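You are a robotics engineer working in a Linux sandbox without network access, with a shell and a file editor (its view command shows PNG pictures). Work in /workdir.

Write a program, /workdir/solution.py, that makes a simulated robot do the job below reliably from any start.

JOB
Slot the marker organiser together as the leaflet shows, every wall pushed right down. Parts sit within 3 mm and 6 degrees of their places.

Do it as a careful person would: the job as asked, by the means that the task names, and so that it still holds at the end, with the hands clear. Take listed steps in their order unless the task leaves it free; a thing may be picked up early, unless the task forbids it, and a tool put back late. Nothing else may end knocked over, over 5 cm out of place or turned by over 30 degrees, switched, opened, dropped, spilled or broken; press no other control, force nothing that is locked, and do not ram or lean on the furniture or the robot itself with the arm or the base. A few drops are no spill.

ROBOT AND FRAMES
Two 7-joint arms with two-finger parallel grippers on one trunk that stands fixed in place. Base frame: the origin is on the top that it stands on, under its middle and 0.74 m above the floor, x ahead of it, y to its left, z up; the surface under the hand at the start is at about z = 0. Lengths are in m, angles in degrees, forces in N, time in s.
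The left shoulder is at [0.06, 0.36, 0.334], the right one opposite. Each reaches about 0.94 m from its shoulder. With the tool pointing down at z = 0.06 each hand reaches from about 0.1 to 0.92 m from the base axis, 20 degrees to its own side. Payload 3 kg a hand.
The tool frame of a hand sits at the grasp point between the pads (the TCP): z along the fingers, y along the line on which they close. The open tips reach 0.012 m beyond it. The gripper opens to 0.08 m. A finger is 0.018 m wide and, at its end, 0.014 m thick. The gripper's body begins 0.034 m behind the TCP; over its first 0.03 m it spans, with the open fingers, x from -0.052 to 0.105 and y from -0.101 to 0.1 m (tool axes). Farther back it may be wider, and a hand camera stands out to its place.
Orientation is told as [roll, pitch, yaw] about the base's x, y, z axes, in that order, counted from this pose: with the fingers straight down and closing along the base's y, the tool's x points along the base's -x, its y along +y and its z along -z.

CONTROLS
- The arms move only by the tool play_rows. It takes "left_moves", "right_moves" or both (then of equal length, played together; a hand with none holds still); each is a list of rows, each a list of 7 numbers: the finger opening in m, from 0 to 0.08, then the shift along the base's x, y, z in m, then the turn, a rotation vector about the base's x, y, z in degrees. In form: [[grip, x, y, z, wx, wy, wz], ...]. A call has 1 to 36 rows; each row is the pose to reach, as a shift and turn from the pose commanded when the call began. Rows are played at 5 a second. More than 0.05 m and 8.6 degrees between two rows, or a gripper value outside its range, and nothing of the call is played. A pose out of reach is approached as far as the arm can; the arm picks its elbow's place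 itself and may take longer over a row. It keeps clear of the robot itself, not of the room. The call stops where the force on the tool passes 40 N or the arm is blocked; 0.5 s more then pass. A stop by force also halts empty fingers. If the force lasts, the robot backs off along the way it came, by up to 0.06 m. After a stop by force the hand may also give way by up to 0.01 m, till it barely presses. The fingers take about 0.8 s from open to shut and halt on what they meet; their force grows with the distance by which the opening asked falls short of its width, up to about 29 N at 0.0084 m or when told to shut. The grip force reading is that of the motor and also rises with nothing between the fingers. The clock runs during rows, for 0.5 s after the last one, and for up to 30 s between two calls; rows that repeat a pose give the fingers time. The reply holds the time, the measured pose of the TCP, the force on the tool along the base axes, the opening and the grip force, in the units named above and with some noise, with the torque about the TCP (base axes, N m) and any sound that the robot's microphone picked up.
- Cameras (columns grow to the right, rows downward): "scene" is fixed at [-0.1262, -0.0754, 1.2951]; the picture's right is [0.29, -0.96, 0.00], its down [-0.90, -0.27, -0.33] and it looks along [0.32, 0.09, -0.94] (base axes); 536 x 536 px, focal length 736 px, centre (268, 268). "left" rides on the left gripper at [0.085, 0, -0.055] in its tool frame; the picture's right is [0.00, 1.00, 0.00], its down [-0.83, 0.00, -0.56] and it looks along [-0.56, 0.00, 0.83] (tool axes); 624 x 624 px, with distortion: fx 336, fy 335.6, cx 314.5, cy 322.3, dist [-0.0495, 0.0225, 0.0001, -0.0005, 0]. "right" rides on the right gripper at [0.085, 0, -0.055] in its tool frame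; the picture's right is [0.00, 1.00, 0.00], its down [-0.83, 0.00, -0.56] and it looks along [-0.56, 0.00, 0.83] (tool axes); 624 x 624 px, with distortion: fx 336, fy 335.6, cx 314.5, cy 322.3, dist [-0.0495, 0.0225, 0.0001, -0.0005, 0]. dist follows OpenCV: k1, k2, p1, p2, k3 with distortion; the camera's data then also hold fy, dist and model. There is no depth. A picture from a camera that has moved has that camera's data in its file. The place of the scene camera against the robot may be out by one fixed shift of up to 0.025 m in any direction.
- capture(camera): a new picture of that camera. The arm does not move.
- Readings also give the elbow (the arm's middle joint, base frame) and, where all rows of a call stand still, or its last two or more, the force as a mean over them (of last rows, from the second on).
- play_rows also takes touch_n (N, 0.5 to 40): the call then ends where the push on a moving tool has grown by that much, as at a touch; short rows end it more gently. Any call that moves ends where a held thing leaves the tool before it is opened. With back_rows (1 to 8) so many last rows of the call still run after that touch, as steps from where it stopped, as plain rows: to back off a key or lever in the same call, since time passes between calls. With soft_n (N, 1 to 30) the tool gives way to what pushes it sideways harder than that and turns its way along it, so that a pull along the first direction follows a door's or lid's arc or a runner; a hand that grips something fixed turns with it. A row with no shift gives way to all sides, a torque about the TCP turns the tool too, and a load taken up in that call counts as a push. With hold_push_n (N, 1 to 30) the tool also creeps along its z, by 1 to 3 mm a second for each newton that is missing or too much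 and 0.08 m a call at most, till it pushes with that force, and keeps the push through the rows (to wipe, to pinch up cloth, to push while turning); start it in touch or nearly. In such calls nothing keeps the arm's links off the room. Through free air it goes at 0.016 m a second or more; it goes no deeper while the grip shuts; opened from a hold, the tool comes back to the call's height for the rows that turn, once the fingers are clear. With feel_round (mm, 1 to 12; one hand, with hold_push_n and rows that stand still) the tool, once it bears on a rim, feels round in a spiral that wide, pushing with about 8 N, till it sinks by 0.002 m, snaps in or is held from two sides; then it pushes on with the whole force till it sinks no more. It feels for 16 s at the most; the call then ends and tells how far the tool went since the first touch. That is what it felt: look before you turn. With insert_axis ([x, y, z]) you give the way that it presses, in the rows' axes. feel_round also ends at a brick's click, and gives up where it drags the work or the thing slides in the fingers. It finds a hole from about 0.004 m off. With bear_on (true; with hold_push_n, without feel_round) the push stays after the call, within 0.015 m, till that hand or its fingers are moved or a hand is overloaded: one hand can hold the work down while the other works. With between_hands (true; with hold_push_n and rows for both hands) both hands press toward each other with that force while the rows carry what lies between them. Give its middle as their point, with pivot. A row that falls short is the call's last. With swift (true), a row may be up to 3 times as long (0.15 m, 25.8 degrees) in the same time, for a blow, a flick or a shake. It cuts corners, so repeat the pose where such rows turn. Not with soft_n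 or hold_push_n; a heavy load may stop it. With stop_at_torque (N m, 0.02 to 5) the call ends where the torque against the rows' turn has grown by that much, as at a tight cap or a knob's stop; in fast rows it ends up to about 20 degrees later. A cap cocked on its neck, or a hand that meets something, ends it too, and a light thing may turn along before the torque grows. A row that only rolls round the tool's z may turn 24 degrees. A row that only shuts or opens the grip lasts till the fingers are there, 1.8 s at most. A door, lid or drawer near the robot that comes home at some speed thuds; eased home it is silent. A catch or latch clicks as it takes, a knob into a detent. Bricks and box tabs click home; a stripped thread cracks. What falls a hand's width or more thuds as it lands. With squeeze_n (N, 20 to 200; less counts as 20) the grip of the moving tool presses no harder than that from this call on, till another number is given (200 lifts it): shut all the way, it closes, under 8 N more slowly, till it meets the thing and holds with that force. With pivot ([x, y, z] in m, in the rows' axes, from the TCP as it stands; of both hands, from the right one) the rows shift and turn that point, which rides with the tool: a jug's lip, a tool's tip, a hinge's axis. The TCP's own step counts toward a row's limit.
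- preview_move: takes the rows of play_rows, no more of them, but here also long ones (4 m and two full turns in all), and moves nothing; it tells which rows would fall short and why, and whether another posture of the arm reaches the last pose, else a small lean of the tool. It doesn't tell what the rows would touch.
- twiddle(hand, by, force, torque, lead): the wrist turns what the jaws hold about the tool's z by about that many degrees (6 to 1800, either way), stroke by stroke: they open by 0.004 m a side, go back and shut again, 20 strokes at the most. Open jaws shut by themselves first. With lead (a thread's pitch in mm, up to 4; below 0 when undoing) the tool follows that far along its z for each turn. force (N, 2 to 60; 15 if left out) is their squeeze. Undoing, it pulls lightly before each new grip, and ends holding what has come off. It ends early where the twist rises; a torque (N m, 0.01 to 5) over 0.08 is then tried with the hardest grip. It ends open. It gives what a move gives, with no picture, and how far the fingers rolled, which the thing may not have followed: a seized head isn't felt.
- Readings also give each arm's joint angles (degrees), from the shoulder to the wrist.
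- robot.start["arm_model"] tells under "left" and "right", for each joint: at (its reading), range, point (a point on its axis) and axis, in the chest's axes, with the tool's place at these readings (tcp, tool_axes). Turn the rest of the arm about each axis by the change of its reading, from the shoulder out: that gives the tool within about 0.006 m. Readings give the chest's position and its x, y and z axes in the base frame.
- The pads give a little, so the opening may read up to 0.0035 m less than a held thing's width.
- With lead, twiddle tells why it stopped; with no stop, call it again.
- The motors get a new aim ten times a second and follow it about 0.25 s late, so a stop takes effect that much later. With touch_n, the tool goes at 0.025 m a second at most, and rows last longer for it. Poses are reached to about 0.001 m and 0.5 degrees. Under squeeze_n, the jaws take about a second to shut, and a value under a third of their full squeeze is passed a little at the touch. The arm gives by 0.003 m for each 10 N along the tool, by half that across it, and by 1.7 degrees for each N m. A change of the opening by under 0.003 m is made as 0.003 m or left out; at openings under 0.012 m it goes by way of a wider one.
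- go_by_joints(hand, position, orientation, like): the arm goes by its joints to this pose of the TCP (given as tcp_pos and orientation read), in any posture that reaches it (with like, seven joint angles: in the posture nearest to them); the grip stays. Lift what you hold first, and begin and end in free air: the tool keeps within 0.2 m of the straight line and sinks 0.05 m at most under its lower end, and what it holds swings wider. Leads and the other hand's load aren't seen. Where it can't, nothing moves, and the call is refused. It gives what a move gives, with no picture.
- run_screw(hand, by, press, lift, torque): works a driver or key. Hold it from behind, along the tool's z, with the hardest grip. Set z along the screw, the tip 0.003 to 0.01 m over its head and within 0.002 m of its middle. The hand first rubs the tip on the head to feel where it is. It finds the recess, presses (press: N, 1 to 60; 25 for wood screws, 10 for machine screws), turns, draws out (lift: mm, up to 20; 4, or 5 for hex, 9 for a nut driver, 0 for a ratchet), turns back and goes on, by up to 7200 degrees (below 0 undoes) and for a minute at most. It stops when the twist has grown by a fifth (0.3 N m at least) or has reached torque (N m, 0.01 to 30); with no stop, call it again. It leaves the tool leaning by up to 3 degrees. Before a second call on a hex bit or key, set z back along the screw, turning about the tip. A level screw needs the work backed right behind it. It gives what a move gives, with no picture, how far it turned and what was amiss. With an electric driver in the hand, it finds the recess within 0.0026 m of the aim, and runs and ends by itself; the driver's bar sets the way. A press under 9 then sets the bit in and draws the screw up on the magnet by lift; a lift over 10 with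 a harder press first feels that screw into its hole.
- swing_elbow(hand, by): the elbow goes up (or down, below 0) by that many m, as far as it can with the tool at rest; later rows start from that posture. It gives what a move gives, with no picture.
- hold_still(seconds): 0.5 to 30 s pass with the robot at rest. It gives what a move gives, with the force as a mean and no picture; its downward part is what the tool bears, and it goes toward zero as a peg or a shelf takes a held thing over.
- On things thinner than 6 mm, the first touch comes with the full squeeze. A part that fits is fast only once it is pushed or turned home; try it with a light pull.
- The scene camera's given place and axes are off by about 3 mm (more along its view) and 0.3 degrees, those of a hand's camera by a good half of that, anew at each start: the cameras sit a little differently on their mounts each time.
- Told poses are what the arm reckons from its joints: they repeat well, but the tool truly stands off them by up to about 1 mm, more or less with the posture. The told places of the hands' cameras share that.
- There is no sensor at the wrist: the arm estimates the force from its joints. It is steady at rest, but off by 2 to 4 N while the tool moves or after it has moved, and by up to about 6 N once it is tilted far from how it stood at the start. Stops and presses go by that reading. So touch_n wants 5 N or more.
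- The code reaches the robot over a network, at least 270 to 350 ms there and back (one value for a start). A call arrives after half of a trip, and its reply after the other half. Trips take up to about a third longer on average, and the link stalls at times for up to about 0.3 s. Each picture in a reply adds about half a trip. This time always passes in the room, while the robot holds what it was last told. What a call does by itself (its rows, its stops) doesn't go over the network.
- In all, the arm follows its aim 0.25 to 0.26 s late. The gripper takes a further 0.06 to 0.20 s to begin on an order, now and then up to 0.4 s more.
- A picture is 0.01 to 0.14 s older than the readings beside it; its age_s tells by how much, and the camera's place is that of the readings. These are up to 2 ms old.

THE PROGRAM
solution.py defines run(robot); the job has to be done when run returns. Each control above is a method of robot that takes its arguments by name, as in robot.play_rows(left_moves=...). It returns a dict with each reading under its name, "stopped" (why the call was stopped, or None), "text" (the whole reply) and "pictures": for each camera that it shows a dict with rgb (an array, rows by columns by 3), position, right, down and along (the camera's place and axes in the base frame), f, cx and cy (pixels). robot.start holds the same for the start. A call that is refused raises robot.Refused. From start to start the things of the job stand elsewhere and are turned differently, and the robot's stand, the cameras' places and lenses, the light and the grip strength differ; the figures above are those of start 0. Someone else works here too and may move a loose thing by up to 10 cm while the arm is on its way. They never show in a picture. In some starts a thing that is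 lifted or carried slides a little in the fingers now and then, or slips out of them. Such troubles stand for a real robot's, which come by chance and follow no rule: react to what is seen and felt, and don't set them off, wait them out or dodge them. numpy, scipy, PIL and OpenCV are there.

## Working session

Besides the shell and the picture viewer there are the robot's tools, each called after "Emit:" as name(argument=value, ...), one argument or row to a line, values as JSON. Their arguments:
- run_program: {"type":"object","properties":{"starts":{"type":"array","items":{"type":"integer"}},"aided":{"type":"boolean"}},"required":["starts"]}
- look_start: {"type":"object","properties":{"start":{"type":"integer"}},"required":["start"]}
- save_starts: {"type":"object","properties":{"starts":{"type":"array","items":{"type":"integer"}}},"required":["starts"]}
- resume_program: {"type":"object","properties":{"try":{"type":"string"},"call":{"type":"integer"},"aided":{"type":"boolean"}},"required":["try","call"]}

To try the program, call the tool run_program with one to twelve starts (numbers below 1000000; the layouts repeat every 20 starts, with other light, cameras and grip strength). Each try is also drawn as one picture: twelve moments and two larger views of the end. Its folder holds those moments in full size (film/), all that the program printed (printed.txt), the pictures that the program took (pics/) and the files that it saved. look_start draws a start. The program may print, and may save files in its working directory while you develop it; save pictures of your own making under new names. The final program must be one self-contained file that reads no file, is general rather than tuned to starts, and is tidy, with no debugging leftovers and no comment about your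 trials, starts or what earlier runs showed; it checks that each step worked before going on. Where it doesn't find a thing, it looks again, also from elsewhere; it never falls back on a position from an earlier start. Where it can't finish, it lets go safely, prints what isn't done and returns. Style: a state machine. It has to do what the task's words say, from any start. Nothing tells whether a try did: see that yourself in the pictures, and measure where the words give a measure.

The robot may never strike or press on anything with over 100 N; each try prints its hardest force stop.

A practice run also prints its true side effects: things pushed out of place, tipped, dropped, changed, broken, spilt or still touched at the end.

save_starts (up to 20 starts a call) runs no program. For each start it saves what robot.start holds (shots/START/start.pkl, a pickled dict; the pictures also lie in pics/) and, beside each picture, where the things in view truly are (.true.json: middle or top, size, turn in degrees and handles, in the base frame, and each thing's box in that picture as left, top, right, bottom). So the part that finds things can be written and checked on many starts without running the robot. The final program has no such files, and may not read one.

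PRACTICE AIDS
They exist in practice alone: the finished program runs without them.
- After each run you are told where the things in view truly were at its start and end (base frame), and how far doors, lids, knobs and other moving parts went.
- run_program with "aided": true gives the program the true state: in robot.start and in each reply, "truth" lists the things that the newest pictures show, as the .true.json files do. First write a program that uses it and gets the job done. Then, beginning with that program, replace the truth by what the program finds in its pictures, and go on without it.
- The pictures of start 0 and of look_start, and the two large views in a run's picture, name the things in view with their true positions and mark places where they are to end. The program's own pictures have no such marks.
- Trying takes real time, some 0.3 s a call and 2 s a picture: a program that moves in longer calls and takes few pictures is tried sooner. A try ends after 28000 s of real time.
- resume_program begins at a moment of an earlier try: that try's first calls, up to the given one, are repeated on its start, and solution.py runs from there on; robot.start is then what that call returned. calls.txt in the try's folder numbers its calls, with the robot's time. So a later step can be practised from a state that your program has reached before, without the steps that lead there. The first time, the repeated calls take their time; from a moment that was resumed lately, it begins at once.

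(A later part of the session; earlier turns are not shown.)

```bash
cd /workdir && cat src/d_arm.py src/e_world.py
```

```text
# ---------------------------------------------------------------- moving

DOWN = np.diag([-1.0, 1, -1, 1])
CAMERA = np.array([0.085, 0, -0.055])
FLANGE = np.array([0, 0, -0.207])
UPPER_ARM, FOREARM, FOREARM_KINK, WRIST_OFFSET = 0.327, 0.393, 12 * DEG, 0.088
REST_JOINTS = [-3, -27, 0, 108, 0, 98, -108]
GIVE = 0.3 * MM  # how far the arm gives along the tool, for each newton


class Trouble(Exception):
    """A step did not work out."""


def wrapped(angle):
    return (angle + 180) % 360 - 180


def tool_pose(position, yaw, lean=(0, 0)):
    """A tool pose from its yaw and from its lean, a rotation vector about x and y in degrees."""
    return nudge(np.r_[position, np.array(lean) * DEG, 0]) @ frame(yaw=yaw) @ DOWN


def shortest_turn(start, end):
    axis = np.cross(start, end)
    return unit(axis) * np.arctan2(np.linalg.norm(axis), start @ end)


def coordinates(pose):
    """Position, lean and yaw of a tool pose."""
    lean = shortest_turn(-Z, pose[:3, 2])
    upright = nudge(np.r_[0, 0, 0, -lean]) @ pose @ DOWN
    return np.r_[pose[:3, 3], lean[:2] / DEG, np.arctan2(upright[1, 0], upright[0, 0]) / DEG]


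def from_coordinates(stop):
    return tool_pose(stop[:3], stop[5], stop[3:5])


def shifted(pose, shift):
    return frame(shift) @ pose


def raised(pose, level):
    return shifted(pose, Z * max(0, level - pose[2, 3]))


def backed(pose, distance):
    return pose @ frame(-Z * distance)


def viewpoint(target, azimuth, elevation, distance, aside=18, spin=0):
    """The tool pose whose camera sees a target from a given side, clear of the fingers."""
    outward = frame(pitch=-elevation, yaw=azimuth)[:3, 0]
    pose = tool_pose((0, 0, 0), azimuth + 180 + spin)
    gaze = pose[:3, :3] @ [-np.sin(aside * DEG), 0, np.cos(aside * DEG)]
    pose = nudge(np.r_[0, 0, 0, shortest_turn(gaze, -outward)]) @ pose
    return shifted(pose, target + distance * outward - pose[:3, :3] @ CAMERA)


FINGER, BODY = finger_solids(), body_solids()
FINGER_SKIN = np.vstack([solid.skin(3.5 * MM) for solid in FINGER])
BODY_SKIN = np.vstack([solid.skin(pitch * MM) for solid, pitch in zip(BODY, (7, 9, 9, 20))])


def finger_poses(opening):
    return [frame((0, opening / 2, 0)), frame((0, -opening / 2, 0), yaw=180)]


def hand_solids(pose, opening):
    return [(pose, solid) for solid in BODY] + [(pose @ side, solid) for side in finger_poses(opening)
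                                                for solid in FINGER]


@functools.lru_cache
def hand_points(opening):
    return np.vstack([BODY_SKIN] + [carry(side, FINGER_SKIN) for side in finger_poses(opening)])


class Hand:
    """One arm with its gripper and camera."""

    def __init__(self, rig, side):
        self.rig, self.side, self.other = rig, side, None
        model = rig.robot.start["arm_model"][side]
        self.shoulder = np.add(model["point"][0], rig.robot.start["chest position"])
        self.outward = np.sign(self.shoulder[1])
        self.rest = tool_pose((0.45, 0.42 * self.outward, 0.58), -100 * self.outward)
        self.roll_middle = np.mean(model["range"][-1])
        self.mount, self.tint = Thing("mount", np.eye(4)), DAYLIGHT
        self.grip, self.calm = min(self.opening, 0.08), np.zeros(3)

    def reading(self, name):
        return self.rig.readings[f"{self.side}_{name}"]

    @property
    def pose(self):
        return frame(self.reading("tcp_pos"), *self.reading("orientation")) @ DOWN

    @property
    def opening(self):
        return self.reading("gripper_width")

    @property
    def force(self):
        return self.reading("force") - self.calm

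    def tare(self):
        """Note what the force reads while nothing pushes."""
        self.calm = np.array(self.reading("force"))

    def wrist_state(self, pose):
        """With the elbow up: the wrist's distance from the shoulder, its bend, and its roll from mid-range."""
        z, flange = pose[:3, 2], carry(pose, FLANGE) - self.shoulder
        offset = ahead = unit(flange - z * (flange @ z))
        for _ in range(4):
            wrist = flange - WRIST_OFFSET * offset
            reach = np.linalg.norm(wrist)
            dip = np.arccos(min((reach ** 2 + FOREARM ** 2 - UPPER_ARM ** 2) / (2 * reach * FOREARM), 1)) + FOREARM_KINK
            forearm = unit(wrist) * np.cos(dip) - unit(Z * reach ** 2 - wrist * wrist[2]) * np.sin(dip)
            aligned = forearm @ z
            offset = unit(offset + unit(forearm - z * aligned + 0.3 * ahead * max(aligned, 0) ** 8))
        roll = -self.outward * np.arctan2(offset @ pose[:3, 1], -offset @ pose[:3, 0]) / DEG
        return reach, np.arccos(np.clip(aligned, -1, 1)) / DEG, wrapped(roll - self.roll_middle)

    def strain(self, pose):
        """How awkward a pose is for the arm. Below 1 it is within easy reach."""
        reach, bend, roll = self.wrist_state(pose)
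        return max(abs(reach - 0.4625) / 0.2275, bend / 170, abs(roll) / 152)

    def route(self, poses):
        """Coordinates from here through the poses, with each yaw on the side that the wrist can roll to."""
        def overturn(end):
            rolls = [self.wrist_state(from_coordinates(stop))[2] for stop in np.linspace(stops[-1], end, 8)]
            return max(np.abs(np.unwrap(rolls, period=360)).max(), 162)

        stops = [coordinates(self.pose)]
        for pose in poses:
            stop = coordinates(pose)
            turn = wrapped(stop[5] - stops[-1][5])
            ends = [np.r_[stop[:5], stops[-1][5] + change] for change in (turn, turn - 360 * np.sign(turn))]
            stops.append(min(ends, key=overturn) if abs(turn) > 30 else ends[0])
        return stops

    def path(self, poses, step=0.04, turn=8.0):
        """Tool poses about one step apart, from here through the poses, bowed out where they pass the shoulder."""
        stops, path = self.route(poses), []
        for start, end in zip(stops, stops[1:]):
            change = end - start
            angle = np.linalg.norm(change[3:5]) + abs(change[5])
            count = max(1, int(np.ceil(max(np.linalg.norm(change[:3]) / step, angle / turn))))
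            nearest = min(0.32, *(np.linalg.norm(stop[:2] - self.shoulder[:2]) for stop in (start, end)))
            for stop in np.linspace(start, end, count + 1)[1:]:
                arm = stop[:2] - self.shoulder[:2]
                stop[:2] += unit(arm) * np.clip(nearest - np.linalg.norm(arm), 0, 0.06)
                path.append(from_coordinates(stop))
        return path

    def rows(self, origin, path):
        turns = Rotation.from_matrix([pose[:3, :3] @ origin[:3, :3].T for pose in path]).as_rotvec(degrees=True)
        return {f"{self.side}_moves": [[float(self.grip), *map(float, pose[:3, 3] - origin[:3, 3]), *map(float, turn)]
                                       for pose, turn in zip(path, turns)]}

    def play(self, path, free=False, **options):
        """Play a path that starts at the measured pose. Gives the reason if it was stopped.

        In free air it is played in pieces, and the elbow is kept up in between."""
        origin = self.pose
        for piece in np.array_split(path, -(-len(path) // (12 if free else 36))):
            self.rig.readings = self.rig.robot.play_rows(**self.rows(origin, piece), **options)
            origin, stopped = piece[-1], self.rig.readings["stopped"]
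            if stopped or not self.near(origin, 0.02, 8):
                break
            if free:
                self.raise_elbow()
        return stopped

    def raise_elbow(self):
        """Undo the elbow's drift to the side, where the room's walls may be."""
        sideways = unit(np.cross(Z, carry(self.pose, FLANGE) - self.shoulder))
        if abs((self.reading("elbow") - self.shoulder) @ sideways) > 0.05:
            self.rig.readings = self.rig.robot.swing_elbow(hand=self.side, by=0.2)

    def near(self, pose, distance=5 * MM, angle=3):
        miss = between(self.pose, pose)
        return np.linalg.norm(miss[:3]) < distance and np.linalg.norm(miss[3:]) < angle * DEG

    def go(self, *poses, step=0.04, **options):
        """Move through the poses, and make sure that the hand arrived."""
        stopped = self.play(self.path(poses, step), **options)
        if not stopped and not self.near(poses[-1]) and self.near(poses[-1], 0.02, 8):
            stopped = self.play(self.path(poses[-1:], step), **options)
        if stopped or not self.near(poses[-1]):
            raise Trouble(stopped or f"the {self.side} hand fell short")

    def untwist(self):
        """At rest, take up the usual posture again."""
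        if np.abs(np.subtract(self.reading("joint angles"), REST_JOINTS)).max() > 40:
            self.rig.readings = self.rig.robot.go_by_joints(
                hand=self.side, position=self.reading("tcp_pos"), orientation=self.reading("orientation"),
                like=REST_JOINTS)

        self.grip = opening
        self.play([self.pose])

    def reaches(self, *poses):
        preview = self.rig.robot.preview_move(**self.rows(self.pose, self.path(poses, 0.2, 40)))
        return "every row is in reach" in preview["text"]

    def lower(self, goal, stop, limit, wiggle=False):
        """Go straight down to a height over a goal, pushing with no more than a limit in N. Gives the height reached.

        The hand gives way to a push from the side. It wiggles if told to, and wherever it sticks."""
        trim, most = np.zeros(6), spread((1, 1, 0), 0.7)
        stuck, height = 0, self.pose[2, 3] - goal[2, 3]
        for _ in range(40):
            if height < stop + 1 * MM or stuck > 1:
                break
            pose, force = self.pose, self.force
            error = np.r_[goal[:3, 3] - pose[:3, 3] + (force - force.clip(-4, 4)) * GIVE,
                          Rotation.from_matrix((goal @ inv(pose))[:3, :3]).as_rotvec()]
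            step = np.clip(trim + 0.6 * error, -most, most) - trim
            trim += step
            pose = frame(pose[:3, 3]) @ nudge(step) @ frame(-pose[:3, 3]) @ pose
            drop = np.clip((limit - force[2]) * GIVE, 0, min(height - stop, 4.5 * MM))
            sways = [np.zeros(3)] * 2
            if wiggle or stuck:
                sways = [unit(pose[:3, axis] * [1, 1, 0]) * side * 1.2 * MM for axis in (1, 0) for side in (1, 1, -1, -1, 0)]
            stopped = self.play([shifted(pose, sway - Z * drop * (i + 1) / len(sways)) for i, sway in enumerate(sways)])
            if stopped:
                raise Trouble(stopped)
            before, height = height, self.pose[2, 3] - goal[2, 3]
            stuck = stuck + 1 if self.force[2] > limit - 4 and before - height < 0.7 * MM else 0
        return height

    def ease(self):
        """Stop pushing down."""
        if self.force[2] > 5:
            self.play([shifted(self.pose, Z * self.force[2] * 1.2 * GIVE)])

    def look(self):
        view = View(self.rig.robot.capture(camera=self.side)["pictures"][self.side], self.mount, self.tint)
        view.screens = [solid for hand in self.rig.hands for solid in hand_solids(hand.pose, hand.opening)]
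        return view


# ---------------------------------------------------------------- the bench and what stands on it

class Wall(Thing):
    """A wall of the kit. Its seat is where it belongs, in the base's frame."""

    def __init__(self, name, shape, paint, seat=None):
        super().__init__(name, None, shape, paint)
        self.seat, self.taken_from = seat, None
        self.is_cross = paint == "birch"
        self.ways_round = [np.eye(4)] + [frame(yaw=180)] * (not self.is_cross)

    @property
    def is_in(self):
        """Whether it stands in the base, however high."""
        return isinstance(self.host, Thing)

    def height(self, x):
        """The height of the top edge at a place along the wall, slots aside."""
        if not self.is_cross:
            return self.shape.high[2]
        return np.interp(x, [-73 * MM, 71 * MM], [37.8 * MM, 87 * MM])

    @property
    def slope(self):
        return np.arctan2(self.height(0.01) - self.height(0), 0.01)

    @property
    def entry(self):
        """How high over its seat the foot first meets the groove or a slot."""
        return (HEIGHTS["blue"] - GROOVE_DEPTH if self.is_cross else GROOVE_DEPTH) * MM

    @property
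    def catch(self):
        """How high over its seat the foot may catch on the groove's edge or on the long walls."""
        return LAP if self.is_cross else GROOVE_DEPTH * MM

    def end_heights(self, base):
        """How far the two ends of the foot are over their places."""
        return carry(inv(base.pose @ self.seat) @ self.pose, [self.shape.low * X, self.shape.high * X])[:, 2]

    def lean(self, base):
        return between(base.pose @ self.seat, self.pose)[3]


class Bench:
    """What is known about the board, the base and the walls."""

    def __init__(self):
        self.base = Thing("base", None, base_plate(), "walnut")
        self.label = Thing("label", np.eye(4), label_sheet(), "white", self.base)
        floor = (BASE_HEIGHT - GROOVE_DEPTH) * MM
        self.long_walls = [Wall(name, long_wall(HEIGHTS[name]), name, frame((x * MM, 0, floor), yaw=90))
                           for name, x in GROOVES.items()]
        shape = cross_wall()
        self.cross_walls = [Wall("cross wall", shape, "birch") for _ in SLOTS]
        self.board = self.leaflet = None
        self.rails = []

    @property
    def walls(self):
        return [wall for wall in self.long_walls + self.cross_walls if wall.local is not None]

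    @property
    def built(self):
        return [self.base] + [wall for wall in self.walls if wall.is_in]

    @property
    def loose(self):
        return [wall for wall in self.walls if wall.host is None]

    @property
    def braced(self):
        """Until one cross wall is in, the long walls can tip in their grooves."""
        return any(wall.is_in for wall in self.cross_walls)

    @property
    def things(self):
        return ([] if self.base.local is None else [self.base]) + self.walls + self.rails

    def set_board(self, pose, depth, width):
        """The leaflet leans back behind the board; that whole strip is kept clear."""
        self.board = Thing("board", pose, Prism.box((-depth / 2, depth / 2), (-width / 2, width / 2), (-20, MAT)), "mat")
        self.leaflet = Thing("leaflet", pose @ frame((depth / 2 * MM, 0, 0)),
                             Prism([(15, 0), (240, 0), (240, 270), (200, 272), (158, 270)], -450, 450))

    def add_racks(self):
        """Two rails run square under each row of walls."""
        self.rails = []
        for row, gauge in ((self.long_walls, 50), (self.cross_walls, 40)):
            poses = [wall.pose for wall in row if wall in self.loose]
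            if poses:
                feet = carry(inv(poses[0]), [pose[:3, 3] for pose in poses]) / MM
                span = (feet[:, 1].min() - 15, feet[:, 1].max() + 15)
                self.rails += [Thing("rail", poses[0], Prism.box((x - 6, x + 6), span, (0, RAIL_HEIGHT)), "birch")
                               for x in np.median(feet[:, 0]) + np.array([-gauge, gauge])]

    def due(self):
        """The walls that can fill the leaflet's next place, with that place as their seat."""
        walls = [wall for wall in self.long_walls if not wall.is_in][:1]
        if not walls:
            walls = [wall for wall in self.cross_walls if not wall.is_in]
            taken = [round(wall.seat[1, 3] / MM) for wall in self.cross_walls if wall.is_in]
            for wall in walls:
                wall.seat = next(frame((0, y * MM, BASE_HEIGHT * MM)) for y in SLOTS if y not in taken)
        return walls

    def adopt(self, wall):
        """Count a wall as in the base if it stands in its own groove or slots, however high."""
        for pose in [wall.pose @ way for way in wall.ways_round]:
            local = inv(self.base.pose) @ pose
            miss = np.abs(between(wall.seat, local))
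            if (miss < np.r_[8 * MM, 4 * MM, wall.entry - 2 * MM, np.radians([14, 10, 4])]).all():
                wall.host, wall.local = self.base, local
        return wall.is_in

    def solids(self, *without):
        return [(thing.pose, thing.shape) for thing in self.things + [self.board, self.leaflet]
                if thing is not None and thing not in without]


def clearance(points, solids, enough=0.03, floor=0):
    """The least distance from points to the table top or any solid, up to a limit."""
    least = min(enough, points[:, 2].min() - floor)
    low, high = points.min(0), points.max(0)
    for pose, shape in solids:
        middle = carry(pose, (shape.low + shape.high) / 2)
        reach = np.abs(pose[:3, :3]) @ (shape.high - shape.low) / 2 + enough
        if (middle + reach > low).all() and (middle - reach < high).all():
            close = points[(np.abs(points - middle) < reach).all(1)]
            if len(close):
                least = min(least, shape.distance(carry(inv(pose), close)).min())
    return least
```

```bash
cd /workdir && cat src/f_find.py
```

```text
# ---------------------------------------------------------------- finding

BORNE_OUT = 0.35
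SEATED = 1.5 * MM
LYING = spread((1, 1, 0.15), (0.01, 0.01, 0.4))


def on_mat(pose):
    return frame((*pose[:2, 3], MAT * MM), yaw=np.arctan2(pose[1, 0], pose[0, 0]) / DEG)


def find_board(views):
    """The mat's pose, depth and width in mm, from its colour in a plan view of the table."""
    cell = 3 * MM
    xs, ys = np.meshgrid(np.arange(0.07, 0.8, cell), np.arange(-0.7, 0.7, cell), indexing="ij")
    plan = np.stack([xs, ys, np.full_like(xs, MAT * MM)], -1)
    mat, count = np.zeros(xs.shape), np.zeros(xs.shape)
    for view in views:
        pixels, seen = view.project(plan)
        mat += seen * lookup(view.shares["mat"].astype(np.float32), pixels)
        count += seen * lookup((view.shares["mat"] + view.shares["walnut"]).astype(np.float32), pixels)
    mask = cv2.morphologyEx(np.uint8(mat > 0.3 + 0.4 * count), cv2.MORPH_OPEN, np.ones((3, 3), np.uint8))
    mask = cv2.morphologyEx(mask, cv2.MORPH_CLOSE, np.ones((13, 13), np.uint8))
    parts, labels, stats, _ = cv2.connectedComponentsWithStats(mask)
    if parts < 2 or stats[1:, cv2.CC_STAT_AREA].max() * cell ** 2 < 0.03:
        return None
    points = plan[labels == 1 + stats[1:, cv2.CC_STAT_AREA].argmax()][:, :2]
    middle, size, angle = cv2.minAreaRect(np.float32(points / MM))
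    yaw = (angle + (0 if size[0] < size[1] else 90) + 90) % 180 - 90
    return frame((middle[0] * MM, middle[1] * MM, 0), yaw=yaw), min(size) + 12, max(size) + 12


def colour_cast(view, board):
    """The gains that give the mat its own colour in a view."""
    pixels, seen = view.project(carry(board.pose, board.shape.skin(10 * MM)))
    colours = lookup(cv2.blur(view.rgb, (5, 5)), pixels[seen])
    colours = colours[likeness(colours)["mat"] > 0.9]
    if len(colours) < 100:
        return np.ones(3)
    gains = PAINTS["mat"][0] / np.median(colours / colours[:, 1:2], 0)
    return gains / gains[1]


class Space:
    """A grid of cells over the board, in which pictures vote for a paint."""

    CELL = 4 * MM

    def __init__(self, board, views, margin):
        self.views = views
        corners = carry(board.pose, board.shape.skin(1))
        self.origin, far = np.r_[corners.min(0)[:2] - margin, -self.CELL], np.r_[corners.max(0)[:2] + margin, 0.24]
        cells = np.stack(np.meshgrid(*[np.arange(a, b, self.CELL) for a, b in zip(self.origin, far)], indexing="ij"), -1)
        self.size, self.pixels = np.array(cells.shape[:3]), []
        for view in views:
            pixels, seen = view.project(cells)
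            index = np.round(pixels).astype(np.int32) @ np.int32([1, view.rgb.shape[1]])
            self.pixels.append(np.where(seen, index, 0))
        self.likely = np.where(board.shape.distance(carry(inv(board.pose), cells[:, :, :1])) < 0.02, 1, 0.6)

    def cells(self, points):
        cells = np.round((points - self.origin) / self.CELL).astype(int).clip(0, self.size - 1)
        return tuple(np.moveaxis(cells, -1, 0))

    def votes(self, paint, known=()):
        """A paint counts for a cell and the background against it, except where known things account for it."""
        total = np.zeros((*self.size, 2), np.float32)
        for view, index in zip(self.views, self.pixels):
            own, mat, walnut = (view.shares[name].astype(np.float32) for name in (paint, "mat", "walnut"))
            against = 1.5 * mat * (paint != "mat") + walnut * {"walnut": 0, "birch": 0.6}.get(paint, 1)
            image = np.dstack([own - against, own + against])
            for thing in known:
                if thing.paint == paint:
                    pixels = view.project(carry(thing.pose, thing.points))[0].clip(-2000, 2000)
                    cv2.fillConvexPoly(image, cv2.convexHull(np.int32(np.round(pixels))), (0, 0))
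            image = cv2.GaussianBlur(image, (0, 0), 1.2)
            image[0, 0] = 0
            total += np.take(image.reshape(-1, 2), index, 0)
        votes = self.likely * total[..., 0] / (total[..., 1] + 1 + 0.15 * len(self.views))
        for thing, side in itertools.product(known, (-3 * MM, 0, 3 * MM)):
            votes[self.cells(carry(thing.pose, thing.points + side * Y))] = -0.5
        return np.pad(votes[1:-1, 1:-1, 1:-1], 1, constant_values=-1)

    def score(self, terms, turns, places):
        """The mean vote at each term's points, summed over the terms, for many poses."""
        turns = turns.as_matrix().transpose(0, 2, 1)
        return sum(votes[self.cells(points @ turns + places[:, None])].mean(1) for points, votes in terms)

    def best_poses(self, terms, upright, count=3000):
        """Poses with many votes, best first. They are sown where the first term's paint is and climb from there."""
        points, votes = terms[0]
        middle = points.mean(0)
        terms = [(points - middle, votes) for points, votes in terms]
        free = np.array([1, 1, 0, 0, 0, 1] if upright else [1] * 6)
        chance = np.maximum(votes, 0).ravel().astype(float) ** 4 + 1e-12
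        cells = np.transpose(np.unravel_index(RNG.choice(chance.size, count, p=chance / chance.sum()), self.size))
        turns = Rotation.from_rotvec(RNG.uniform(-np.pi, np.pi, (count, 3)) * free[3:])
        places = self.origin + cells * self.CELL - turns.apply(terms[0][0][RNG.integers(len(points), size=count)]) / 2
        if upright:
            places[:, 2] = MAT * MM + middle[2]
        score = self.score(terms, turns, places)
        for size in (1, 0.7, 0.45, 0.25, 0.12):
            for _ in range(14):
                steps = RNG.normal(size=(len(score), 6)) * spread(14, 14) * free * size * RNG.random((len(score), 6))
                tried = Rotation.from_rotvec(steps[:, 3:]) * turns
                new = self.score(terms, tried, places + steps[:, :3])
                steps *= (new > score)[:, None]
                turns, places = Rotation.from_rotvec(steps[:, 3:]) * turns, places + steps[:, :3]
                score = np.maximum(score, new)
            order = np.argsort(-score)[:len(score) // 2]
            turns, places, score = turns[order], places[order], score[order]
        return [nudge(np.r_[place, turn]) @ frame(-middle) for place, turn in zip(places, turns.as_rotvec())]


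def choose_pose(thing, parts, poses, views, bench, sigma):
    """Put a thing at the one of several rough poses that the edges bear out best. Gives their support."""
    trials = []
    for pose in poses:
        thing.put(pose)
        middle, scene = (thing.shape.low + thing.shape.high) / 2, bench.things
        for reach, size in ((14, 1), (6, 0.3)):
            search(thing, outlines(parts, views, scene, reach), sigma * size, middle)
        refine(parts, views, scene, {thing: (thing.local, sigma * 0.3)})
        share, count = support(parts, views, scene)
        share *= clearance(carry(thing.pose, thing.points), [(bench.board.pose, bench.board.shape)]) > -4 * MM
        trials.append(((share - 0.3) * count, share * (count > 30), thing.local))
    _, share, thing.local = max(trials, key=lambda trial: trial[0])
    return share


def distinct(poses, points, count):
    """The first few poses that put the points in clearly different places."""
    kept = []
    for pose in poses:
        if all(np.abs(carry(pose, points).mean(0) - carry(other, points).mean(0)).max() > 12 * MM
               or abs(pose[:3, 1] @ other[:3, 1]) < 0.97 for other in kept):
            kept.append(pose)
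    return kept[:count]


def find_base(bench, views):
    """Find the base, with the walls that are in it. True if the pictures bear it out."""
    space, base = Space(bench.board, views, 0.06), bench.base
    top = np.array([(x, y, BASE_HEIGHT) for x in range(-60, 80, 15) for y in range(-90, 91, 15)]) * MM
    ring = Prism.box((-96, 96), (-110, 110), (0, 1)).skin(12 * MM)
    ring = ring[(ring[:, 2] == 0) & (base.shape.distance(ring) > 8 * MM)]
    terms = [(top, space.votes("walnut")), (ring, space.votes("mat")),
             (bench.label.shape.skin(8 * MM), space.votes("white"))]
    terms += [(carry(wall.local, wall.shape.inside(12 * MM)), space.votes(wall.paint))
              for wall in bench.built[1:] if not wall.is_cross]
    poses = distinct(space.best_poses(terms, upright=True), top, 2)
    poses += [pose @ frame(yaw=180) for pose in poses]
    return choose_pose(base, bench.built + [bench.label], poses, views, bench, LYING * 4) > BORNE_OUT


def rough_poses(space, wall, known, upright, count):
    """Poses at which a wall's paint forms a thin sheet, each with the ways round that look alike."""
    points = wall.shape.inside(12 * MM)
    votes = space.votes(wall.paint, known)
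    beside = np.vstack([points[::3] + 14 * MM * Y, points[1::3] - 14 * MM * Y])
    poses = distinct(space.best_poses([(points, votes), (beside, -0.4 * np.maximum(votes, 0))], upright), points, count)
    flips = [np.eye(4)] + [frame(yaw=180)] * wall.is_cross
    flips += [flip @ frame(roll=180) for flip in flips if not upright]
    middle = frame(points.mean(0))
    return [pose @ middle @ flip @ inv(middle) for pose in poses for flip in flips]


def find_walls(bench, views, walls, upright):
    """Find loose walls, first all by colour and then each by its edges. Those not borne out are left without a pose."""
    space = Space(bench.board, views, 0.02 if upright else 0.12)
    sigma = spread((6, 2, 0.5), (2, 0.3, 1.5)) if upright else spread((6, 3, 5), (5, 3, 3))
    for wall in walls:
        wall.put(None)
    for count in (1 if upright else 2, 4):
        rough = {}
        for wall in [wall for wall in walls if wall.local is None]:
            rough[wall] = rough_poses(space, wall, bench.walls + bench.rails, upright, count)
            wall.put(rough[wall][0])
        for wall, poses in rough.items():
            if choose_pose(wall, [wall], poses, views, bench, sigma) < BORNE_OUT:
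                wall.put(None)


def calibrate(bench, views):
    """Correct the cameras' mounts, and the poses of all that is known, so that the views agree."""
    parts = bench.built + [bench.label] + bench.loose
    priors = {bench.base: (on_mat(bench.base.pose), LYING)}
    for mount in {view.mount for view in views}:
        own = [view for view in views if view.mount is mount]
        search(mount, outlines(parts, own, bench.things, 10), spread((2, 2, 3), 0.2))
        priors[mount] = (np.eye(4), spread((2, 2, 4), 0.2))
    priors.update({wall: (wall.local, spread((1, 1, 0.5), (1, 0.3, 0.5))) for wall in bench.loose})
    priors.update({view.slack: (np.eye(4), spread(0.3, 0.04)) for view in views})
    refine(parts, views, bench.things, priors, (5, 3, 3))


def clamped(local):
    """A wall's pose in a hand as the pads allow it, and how freely it may slide from there."""
    normal = local[:3, 1]
    if abs(normal[1]) < 0.7:
        return local, spread((3, 2, 1), (3, 2, 6))
    local = nudge(np.r_[0, 0, 0, shortest_turn(normal, Y * np.sign(normal[1]))]) @ local
    return shifted(local, -Y * local[1, 3]), spread((3, 0.1, 3), (0.1, 3, 0.1))


def slotted(wall):
    """A wall's pose in the base as its groove or slots allow it, and how freely it may move from there."""
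    raised_up = np.abs(wall.end_heights(wall.host)).max() > SEATED
    play = [0, 0, raised_up, not wall.is_cross, raised_up, 0]
    return (wall.seat @ nudge(between(wall.seat, wall.local) * play),
            spread((0.5, 0.1, 2), (0.3 if wall.is_cross else 3, 1, 0.05)))


def follow(wall, allowed, views, scene, guesses=()):
    """Look for a wall round where it is thought to be, and at further guesses. It has moved only if the edges say so."""
    def trial(bonus=0.0):
        share, count = support([wall], views, scene)
        return (share - 0.3) * count + bonus * (count + 50), wall.local

    before, freedom, held = wall.local, allowed()[1], isinstance(wall.host, Hand)
    trials = [trial(bonus=0.08)]
    for reach, size in ((30, 1.5), (8, 0.3)):
        search(wall, outlines([wall], views, scene, reach), freedom * size, inv(before)[:3, 3] * held)
    for wall.local in [wall.local, *guesses]:
        refine([wall], views, scene, {wall: (wall.local, freedom)})
        trials.append(trial())
    wall.local = max(trials, key=lambda scored: scored[0])[1]
    return wall.local is not before


def measure(bench, views, held=None, doubtful=()):
    """Follow the base, the walls in it and a held wall. The first view is the reference for the others.

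    Doubtful walls, and those thought to be high, are looked for at all the heights at which they may stick."""
    base, scene, fixed = bench.base, bench.things, bench.built + [bench.label]
    base.put(on_mat(base.pose))
    search(base, outlines(fixed, views[:1], scene, 20), LYING * 2.5)
    priors = {base: (on_mat(base.pose), LYING * 3), views[0].slack: (np.eye(4), spread(0.5, 0.08))}
    for view in views[1:]:
        search(view.slack, outlines(fixed, [view], scene, 8), spread(1.5, 0.1))
        priors[view.slack] = (np.eye(4), spread(1, 0.15))
    allowed = {wall: functools.partial(slotted, wall) for wall in bench.built[1:]}
    if held:
        allowed[held] = lambda: clamped(held.local)
    for wall in allowed:
        wall.local, freedom = allowed[wall]()
        priors[wall] = wall.local, np.maximum(freedom * [0.15, 1, 0.15, 0.3, 0.1, 1], spread(0.1, 0.05))
    parts = fixed + [held] * bool(held)
    refine(parts, views, scene, priors, (6, 4))
    for wall in allowed:
        unsure = wall.is_in and (wall in doubtful or wall.end_heights(base).max() > SEATED)
        guesses = [frame(Z * height) @ wall.seat for height in np.arange(0, wall.catch + MM, 4 * MM) if unsure]
        if len(views) > 1 and follow(wall, allowed[wall], views, scene, guesses):
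            priors[wall] = allowed[wall]()
    refine(parts, views, scene, priors, (3, 3))
    if support(fixed, views, scene)[0] < BORNE_OUT:
        raise Trouble("the base is not where it was")
    if held and support([held], views, scene)[0] < BORNE_OUT:
        raise Trouble(f"the {held.name} is not in the hand as expected")


def measure_held(bench, views, held):
    """Follow a held wall, from the holding hand's view and from others."""
    follow(held, lambda: clamped(held.local), views, bench.things)
    priors = {held: clamped(held.local)} | {view.slack: (np.eye(4), spread(0.5, 0.08)) for view in views}
    refine([held], views, bench.things, priors, (5, 3, 3))
    if support([held], views, bench.things)[0] < BORNE_OUT:
        raise Trouble(f"the {held.name} is not in the hand as expected")


def take_stock(bench, views):
    """Check all that is known against new pictures, and find again what has moved. True if nothing is missing."""
    base, parts = bench.base, bench.built + [bench.label]
    before = base.pose
    if choose_pose(base, parts, [on_mat(before)], views, bench, LYING * 3) < BORNE_OUT and not find_base(bench, views):
        base.put(before)
        return False
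    refine(parts + bench.loose, views, bench.things, {view.slack: (np.eye(4), spread(0.7, 0.1)) for view in views})
    missing = {}
    for wall in bench.long_walls + bench.cross_walls:
        host, known = wall.host, wall.local is not None
        if known and support([wall], views, bench.things)[1] < 60:
            continue
        guesses = [wall.pose] if known else []
        if wall.taken_from is not None and not isinstance(host, Hand):
            guesses += [base.pose @ wall.seat] + [wall.taken_from] * (host is None)
        if guesses and choose_pose(wall, [wall], guesses, views, bench, spread((2, 1.5, 1), (2, 1, 0.7))) > BORNE_OUT:
            wall.put(wall.pose, host)
        else:
            missing[wall] = None if host is base else host
    if missing:
        find_walls(bench, views, missing, upright=False)
    for wall, host in missing.items():
        if wall.local is not None:
            wall.put(wall.pose, host)
    return all(wall.local is not None for wall in missing)
```

```bash
cd /workdir && cat src/g_crew.py src/h_plan.py
```

```text
# ---------------------------------------------------------------- getting about

Grasp = collections.namedtuple("Grasp", "pose opening cost")
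APPROACH, SLACK_GRIP = 0.07, 0.014
TIGHT, SCANT = 2.5 * MM, 0.5 * MM


def face_grasp(x, z, side, depth, slant, flip, skew=0):
    """The tool's pose in a wall's frame, with the pads on its faces over the edge at (x, z)."""
    return frame((x, 0, z), pitch=side) @ frame(-Z * depth, roll=skew, pitch=slant) @ tool_pose((0, 0, 0), flip)


def top_grasps(wall):
    """Grasps over the top edge, best over where the wall meets resistance: its middle, or at first its tall end."""
    places = (0, 18, -18, 54, -54, 78, -78)
    if wall.is_cross:
        places = (0,) if wall.is_in else (40, 0, -40)
    return [Grasp(face_grasp(x * MM, wall.height(x * MM), 0, depth * MM, slant, flip), SLACK_GRIP,
                  abs(x - places[0]) / 30 + abs(slant) / 15 + (11 - depth) / 8)
            for x, depth, slant, flip in itertools.product(places, (11, 7, 4, 2), range(-44, 45, 11), (0, 180))]


def rim_grasps(wall):
    """Grasps all round the rim of a wall that has fallen, also with the pads askew to its faces."""
    rim = [(x * MM, z, side) for x in (0, 40, -40, 64, -64) for z, side in ((wall.height(x * MM), 0), (0, 180))]
    rim += [(x, wall.height(x) * share, 90 * np.sign(x)) for x in (wall.shape.low[0], wall.shape.high[0])
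            for share in (0.25, 0.5, 0.75)]
    lean = np.sign(wall.pose[2, 1])
    return [Grasp(face_grasp(x, z, side, depth * MM, slant, flip, -skew * lean), 0.018 + skew * 0.3 * MM,
                  1 + abs(x) / 0.05 + abs(slant) / 30 + (8 - depth) / 6 + skew / 6)
            for (x, z, side), depth, slant, flip, skew
            in itertools.product(rim, (8, 2), (0, 25, -25, 50, -50), (0, 180), (0, 12, 24))]


def edge_grasps(wall):
    """Grasps across a lying wall, from its foot to its top edge."""
    up, grasps = np.sign(wall.pose[2, 1]), []
    for x, beyond, flip in itertools.product((0, -40, -10, 10) if wall.is_cross else (54, -54, 18, -18), (5, 2, -0.7), (0, 180)):
        height = wall.height(x * MM)
        middle = frame((x * MM, up * (10 - beyond) * MM, height / 2), pitch=-wall.slope / 2 / DEG)
        if height < 0.078:
            grasps.append(Grasp(middle @ frame(roll=-90 * up) @ tool_pose((0, 0, 0), flip), min(height + 0.012, 0.08),
                                3 + (5 - beyond) / 5))
    return grasps


def end_grasps(wall):
    """Grasps over the upper part of either end, with the camera on top."""
    return [Grasp(face_grasp(end * wall.shape.high[0], wall.height(0) - 14 * MM, 90 * end, 2 * MM, -slant * end,
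                             90 - 90 * end), 0.03, slant / 15)
            for slant, end in itertools.product((5, 15, 25), (1, -1))]


def press_grasps(wall):
    """Poses with the tips of the open fingers on the top edge, one to either side of its middle."""
    edge = frame(Z * wall.height(0), pitch=-wall.slope / DEG)
    return [Grasp(edge @ tool_pose(Z * 12 * MM, yaw), 0.07 if wall.is_cross else 0.08, 0) for yaw in (90, -90)]


def is_across(hold):
    """Whether a hold is by a wall's edges rather than by its faces."""
    return bool(abs(hold[1, 1]) < 0.7)


def squared(hold):
    """A hold as it is once the fingers have shut."""
    return inv(clamped(inv(hold))[0])


def meeting_poses(holds, place):
    """Poses of a wall at a place, in which a left and a right hand that hold it each lean to their own side."""
    across = unit(carry(holds[0], FLANGE) - carry(holds[1], FLANGE))
    down = sum(hold[:3, 2] - 0.2 * hold[:3, 0] for hold in holds)
    up = unit(across * (down @ across) - down)
    pose = np.eye(4)
    pose[:3, :3] = [np.cross(across, up), across, up]
    pose = pose @ frame(-(holds[0][:3, 3] + holds[1][:3, 3]) / 2)
    return [frame(place, pitch=pitch, yaw=yaw) @ pose for pitch in (0, -25, 25) for yaw in (0, 20, -20)]


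class Crew:
    """Both hands, moving clear of what is on the bench."""

    def __init__(self, robot, bench):
        self.robot, self.bench, self.readings = robot, bench, robot.start
        self.hands = left, right = Hand(self, "left"), Hand(self, "right")
        left.other, right.other = right, left

    def load(self, hand):
        return next((wall for wall in self.bench.walls if wall.host is hand), None)

    def points(self, hand, opening):
        load = self.load(hand)
        return np.vstack([hand_points(opening)] + ([carry(load.local, load.points)] if load else []))

    def has_room(self, points, poses, gap, without=(), besides=()):
        """Whether points that ride on a tool keep a gap from the bench, the robot's feet and further solids."""
        solids = self.bench.solids(*without) + list(besides)
        posts = [((0, 0), 0.07)] + [(hand.shoulder[:2], 0.094) for hand in self.hands]
        for pose in poses:
            placed = carry(pose, points)
            if clearance(placed, solids) < gap or any(
                    np.linalg.norm(placed[:, :2] - post, axis=1).min() < radius + gap for post, radius in posts):
                return False
        return True

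    def can_look_from(self, hand, pose):
        return hand.strain(pose) < 0.97 and self.has_room(hand_points(0.08), [pose], 0.02, (),
                                                          hand_solids(hand.other.pose, hand.other.opening))

    def overpass(self, hand, goal):
        """The lowest way across, from over the hand to over a goal, that keeps well clear."""
        load = self.load(hand)
        points, solids, gap = self.points(hand, hand.grip), self.bench.solids(load), 0.018 if load else 0.035
        for level in min(hand.pose[2, 3], goal[2, 3]) + np.arange(0, 0.3, 0.02):
            way = [raised(hand.pose, level), raised(goal, level)]
            across = hand.path(way, 0.02)[len(hand.path(way[:1], 0.02)) - 1:]
            if all(clearance(carry(pose, points), solids, gap) >= gap for pose in across):
                break
        return way

    def travel(self, hand, goal):
        hand.go(*self.overpass(hand, goal), goal, step=0.02 if self.load(hand) else 0.04, free=True)

    def withdraw(self, hand):
        """Back an empty hand out from among things, the way it went in."""
        if not self.has_room(hand_points(hand.grip), [hand.pose], 0.015):
            if hand.grip < SLACK_GRIP:
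                hand.set_grip(max(SLACK_GRIP, min(hand.opening + 0.008, 0.08)))
            hand.play(hand.path([backed(hand.pose, APPROACH)], 0.02))

    def park(self, hand):
        if not hand.near(hand.rest, 0.03, 10):
            self.travel(hand, hand.rest)
        hand.untwist()

    def tour(self, hand, target, sights):
        """Pictures of a target from those of the sights (azimuth, elevation, distance) that a hand can get to."""
        views = []
        for sight in sights:
            poses = (viewpoint(target, *sight, spin=spin) for spin in (0, 25, -25))
            pose = next((pose for pose in poses if self.can_look_from(hand, pose)), None)
            if pose is not None:
                hand.grip = 0.08
                hand.play(hand.path([*self.overpass(hand, pose), pose]), free=True)
                views.append(hand.look())
        return views

    def watch(self, hand, target, azimuth, elevation):
        """Bring a hand's camera to where it sees a target from the hand's own side."""
        hand.grip = 0.08
        for turn, rise, distance in sorted(itertools.product((0, -10, 10, -20, -30), (0, 10, 20), (0.3, 0.34)),
                                           key=lambda change: abs(change[0]) + change[1] + 300 * change[2]):
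            pose = viewpoint(target, (azimuth + turn) * hand.outward, elevation + rise, distance, 25)
            if self.can_look_from(hand, pose) and hand.reaches(*self.overpass(hand, pose), pose):
                return self.travel(hand, pose)
        raise Trouble(f"the {hand.side} hand has nowhere to watch from")


# ---------------------------------------------------------------- choosing hands and grasps

Plan = collections.namedtuple("Plan", "hand wall grasp")
Meeting = collections.namedtuple("Meeting", "pose grasp")


class Planner:
    """Works out which hand takes a wall, and how, so that it can be brought to its seat."""

    def __init__(self, crew):
        self.crew, self.bench = crew, crew.bench

    def tool_at(self, wall, hold, height):
        """Where the tool is when a wall, held in a given way, is at a height over its seat."""
        return self.bench.base.pose @ frame(Z * height) @ wall.seat @ hold

    def needs_helper(self, wall):
        return wall.is_cross and not self.bench.braced

    def can_take(self, hand, wall, grasp, gap, besides=()):
        poses = [backed(wall.pose @ grasp.pose, way) for way in (0, 0.003, 0.02, 0.045, APPROACH)]
        points, without = hand_points(grasp.opening), [wall] * is_across(grasp.pose)
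        if is_across(grasp.pose) and not self.crew.has_room(points, [poses.pop(0)], 0.3 * MM, without):
            return False
        return (poses[0][2, 2] < 0.1 and hand.strain(poses[0]) < 1 and hand.strain(poses[-1]) < 1
                and self.crew.has_room(points, poses, gap, without, besides))

    def can_insert(self, hand, wall, hold, gap):
        poses = [self.tool_at(wall, hold, height) for height in (0, 0.02, 0.11)]
        return (not is_across(hold) and poses[0][2, 2] < -0.68 and max(map(hand.strain, poses)) < 1
                and self.crew.has_room(hand_points(SLACK_GRIP), poses, gap, [wall])
                and (not self.needs_helper(wall) or self.steadying_grasp(hand.other, wall, hold) is not None))

    def inserting_grasps(self, hand, wall):
        """Grasps with which a hand can insert a wall, the best first."""
        grasps = sorted(top_grasps(wall), key=lambda grasp: grasp.cost)
        for gap in (TIGHT, SCANT):
            yield from (grasp for grasp in grasps if self.can_insert(hand, wall, grasp.pose, gap))

    def steadying_grasp(self, helper, wall, hold):
        """A grasp on the rear wall's end, on the helper's side and clear of the hand that holds a cross wall."""
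        rear = self.bench.long_walls[0]
        worker = [solid for height in (0, 0.07) for solid in hand_solids(self.tool_at(wall, hold, height), 0.004)]
        return next((grasp for grasp in end_grasps(rear) if (rear.pose @ grasp.pose)[1, 2] * helper.outward < 0
                     and self.can_take(helper, rear, grasp, TIGHT, worker)), None)

    def meeting(self, giver, wall, hold, grasps):
        """Where and with which of the grasps the other hand can take a wall over, or None."""
        taker, place = giver.other, carry(self.bench.base.pose, (0.06, 0, 0.24))
        giving = [solid for opening in (0.004, 0.08) for solid in hand_solids(hold, opening)]
        for grasp in grasps:
            way = [backed(grasp.pose, distance) for distance in (0, 0.03, 0.06, 0.1)]
            if all(clearance(carry(pose, hand_points(grasp.opening)), giving, floor=-1) > 6 * MM for pose in way):
                holds = [hold, grasp.pose][::int(giver.outward)]
                for pose in meeting_poses(holds, place):
                    if all(hand.strain(pose @ tool) < 0.9 and self.crew.has_room(hand_points(0.08), [pose @ tool], 0.015, [wall])
                           for hand, tool in ((giver, hold), (taker, grasp.pose), (taker, way[-1]))):
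                        return Meeting(pose, grasp)
        return None

    def previewed(self, hand, wall, grasp, onward):
        """Whether the robot itself expects to reach a grasp and the poses that follow it."""
        pose = wall.pose @ grasp.pose
        over = backed(pose, APPROACH)
        return hand.reaches(*self.crew.overpass(hand, over), over, pose, *onward)

    def pressing(self, wall):
        """The easiest plan to press a wall down, or None."""
        options = [(hand, grasp, self.tool_at(wall, grasp.pose, 0))
                   for hand in self.crew.hands for grasp in press_grasps(wall)]
        for hand, grasp, pose in sorted(options, key=lambda option: option[0].strain(option[2])):
            over = shifted(pose, Z * APPROACH)
            if (self.crew.has_room(hand_points(grasp.opening), [shifted(pose, Z * 6 * MM), over], SCANT, [wall])
                    and hand.reaches(*self.crew.overpass(hand, over), over, pose)):
                return Plan(hand, wall, grasp)
        return None

    def options(self, walls, grasps):
        """Each hand, wall and grasp, with each way round that the wall may go in; the most promising first."""
        options = []
        for wall, hand in itertools.product(walls, self.crew.hands):
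            for grasp, way in itertools.product(grasps(wall), wall.ways_round if wall.host is None else [np.eye(4)]):
                pose, seated = wall.pose @ grasp.pose, self.tool_at(wall, way @ grasp.pose, 0)
                if pose[2, 2] < -0.3 and hand.strain(pose) < 1:
                    cost = (grasp.cost + 2 * np.linalg.norm(pose[:2, 3] - seated[:2, 3]) + 2 * (1 + pose[2, 2])
                            + max(hand.strain(pose), hand.strain(seated), 0.7) - 0.1 * pose[:3, 0] @ seated[:3, 0])
                    options.append((cost, hand, wall, grasp, way))
        return [option[1:] for option in sorted(options, key=lambda option: option[0])]

    def best(self, walls, grasps):
        """The best plan to take one of the walls, or None. A wall changes hands only if it has to."""
        options = self.options(walls, grasps)
        can_take = functools.cache(lambda i, gap: self.can_take(*options[i][:3], gap))
        taking_over = functools.cache(lambda hand, wall: list(self.inserting_grasps(hand, wall)))
        for direct, gap in itertools.product((True, False), (TIGHT, SCANT)):
            patience = 10 if direct else 30
            for i, (hand, wall, grasp, way) in enumerate(options):
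                hold = squared(way @ grasp.pose)
                if not (patience and can_take(i, gap) and (self.can_insert(hand, wall, hold, gap) if direct else not wall.is_in)):
                    continue
                patience -= 1
                if direct:
                    onward = [self.tool_at(wall, hold, height) for height in (0.12, 0)]
                elif meeting := self.meeting(hand, wall, hold, taking_over(hand.other, wall)):
                    onward = [meeting.pose @ hold]
                else:
                    continue
                if self.previewed(hand, wall, grasp, [shifted(wall.pose @ grasp.pose, Z * 0.12), *onward]):
                    wall.local = wall.local @ way
                    return Plan(hand, wall, grasp._replace(pose=way @ grasp.pose))
        return None
```

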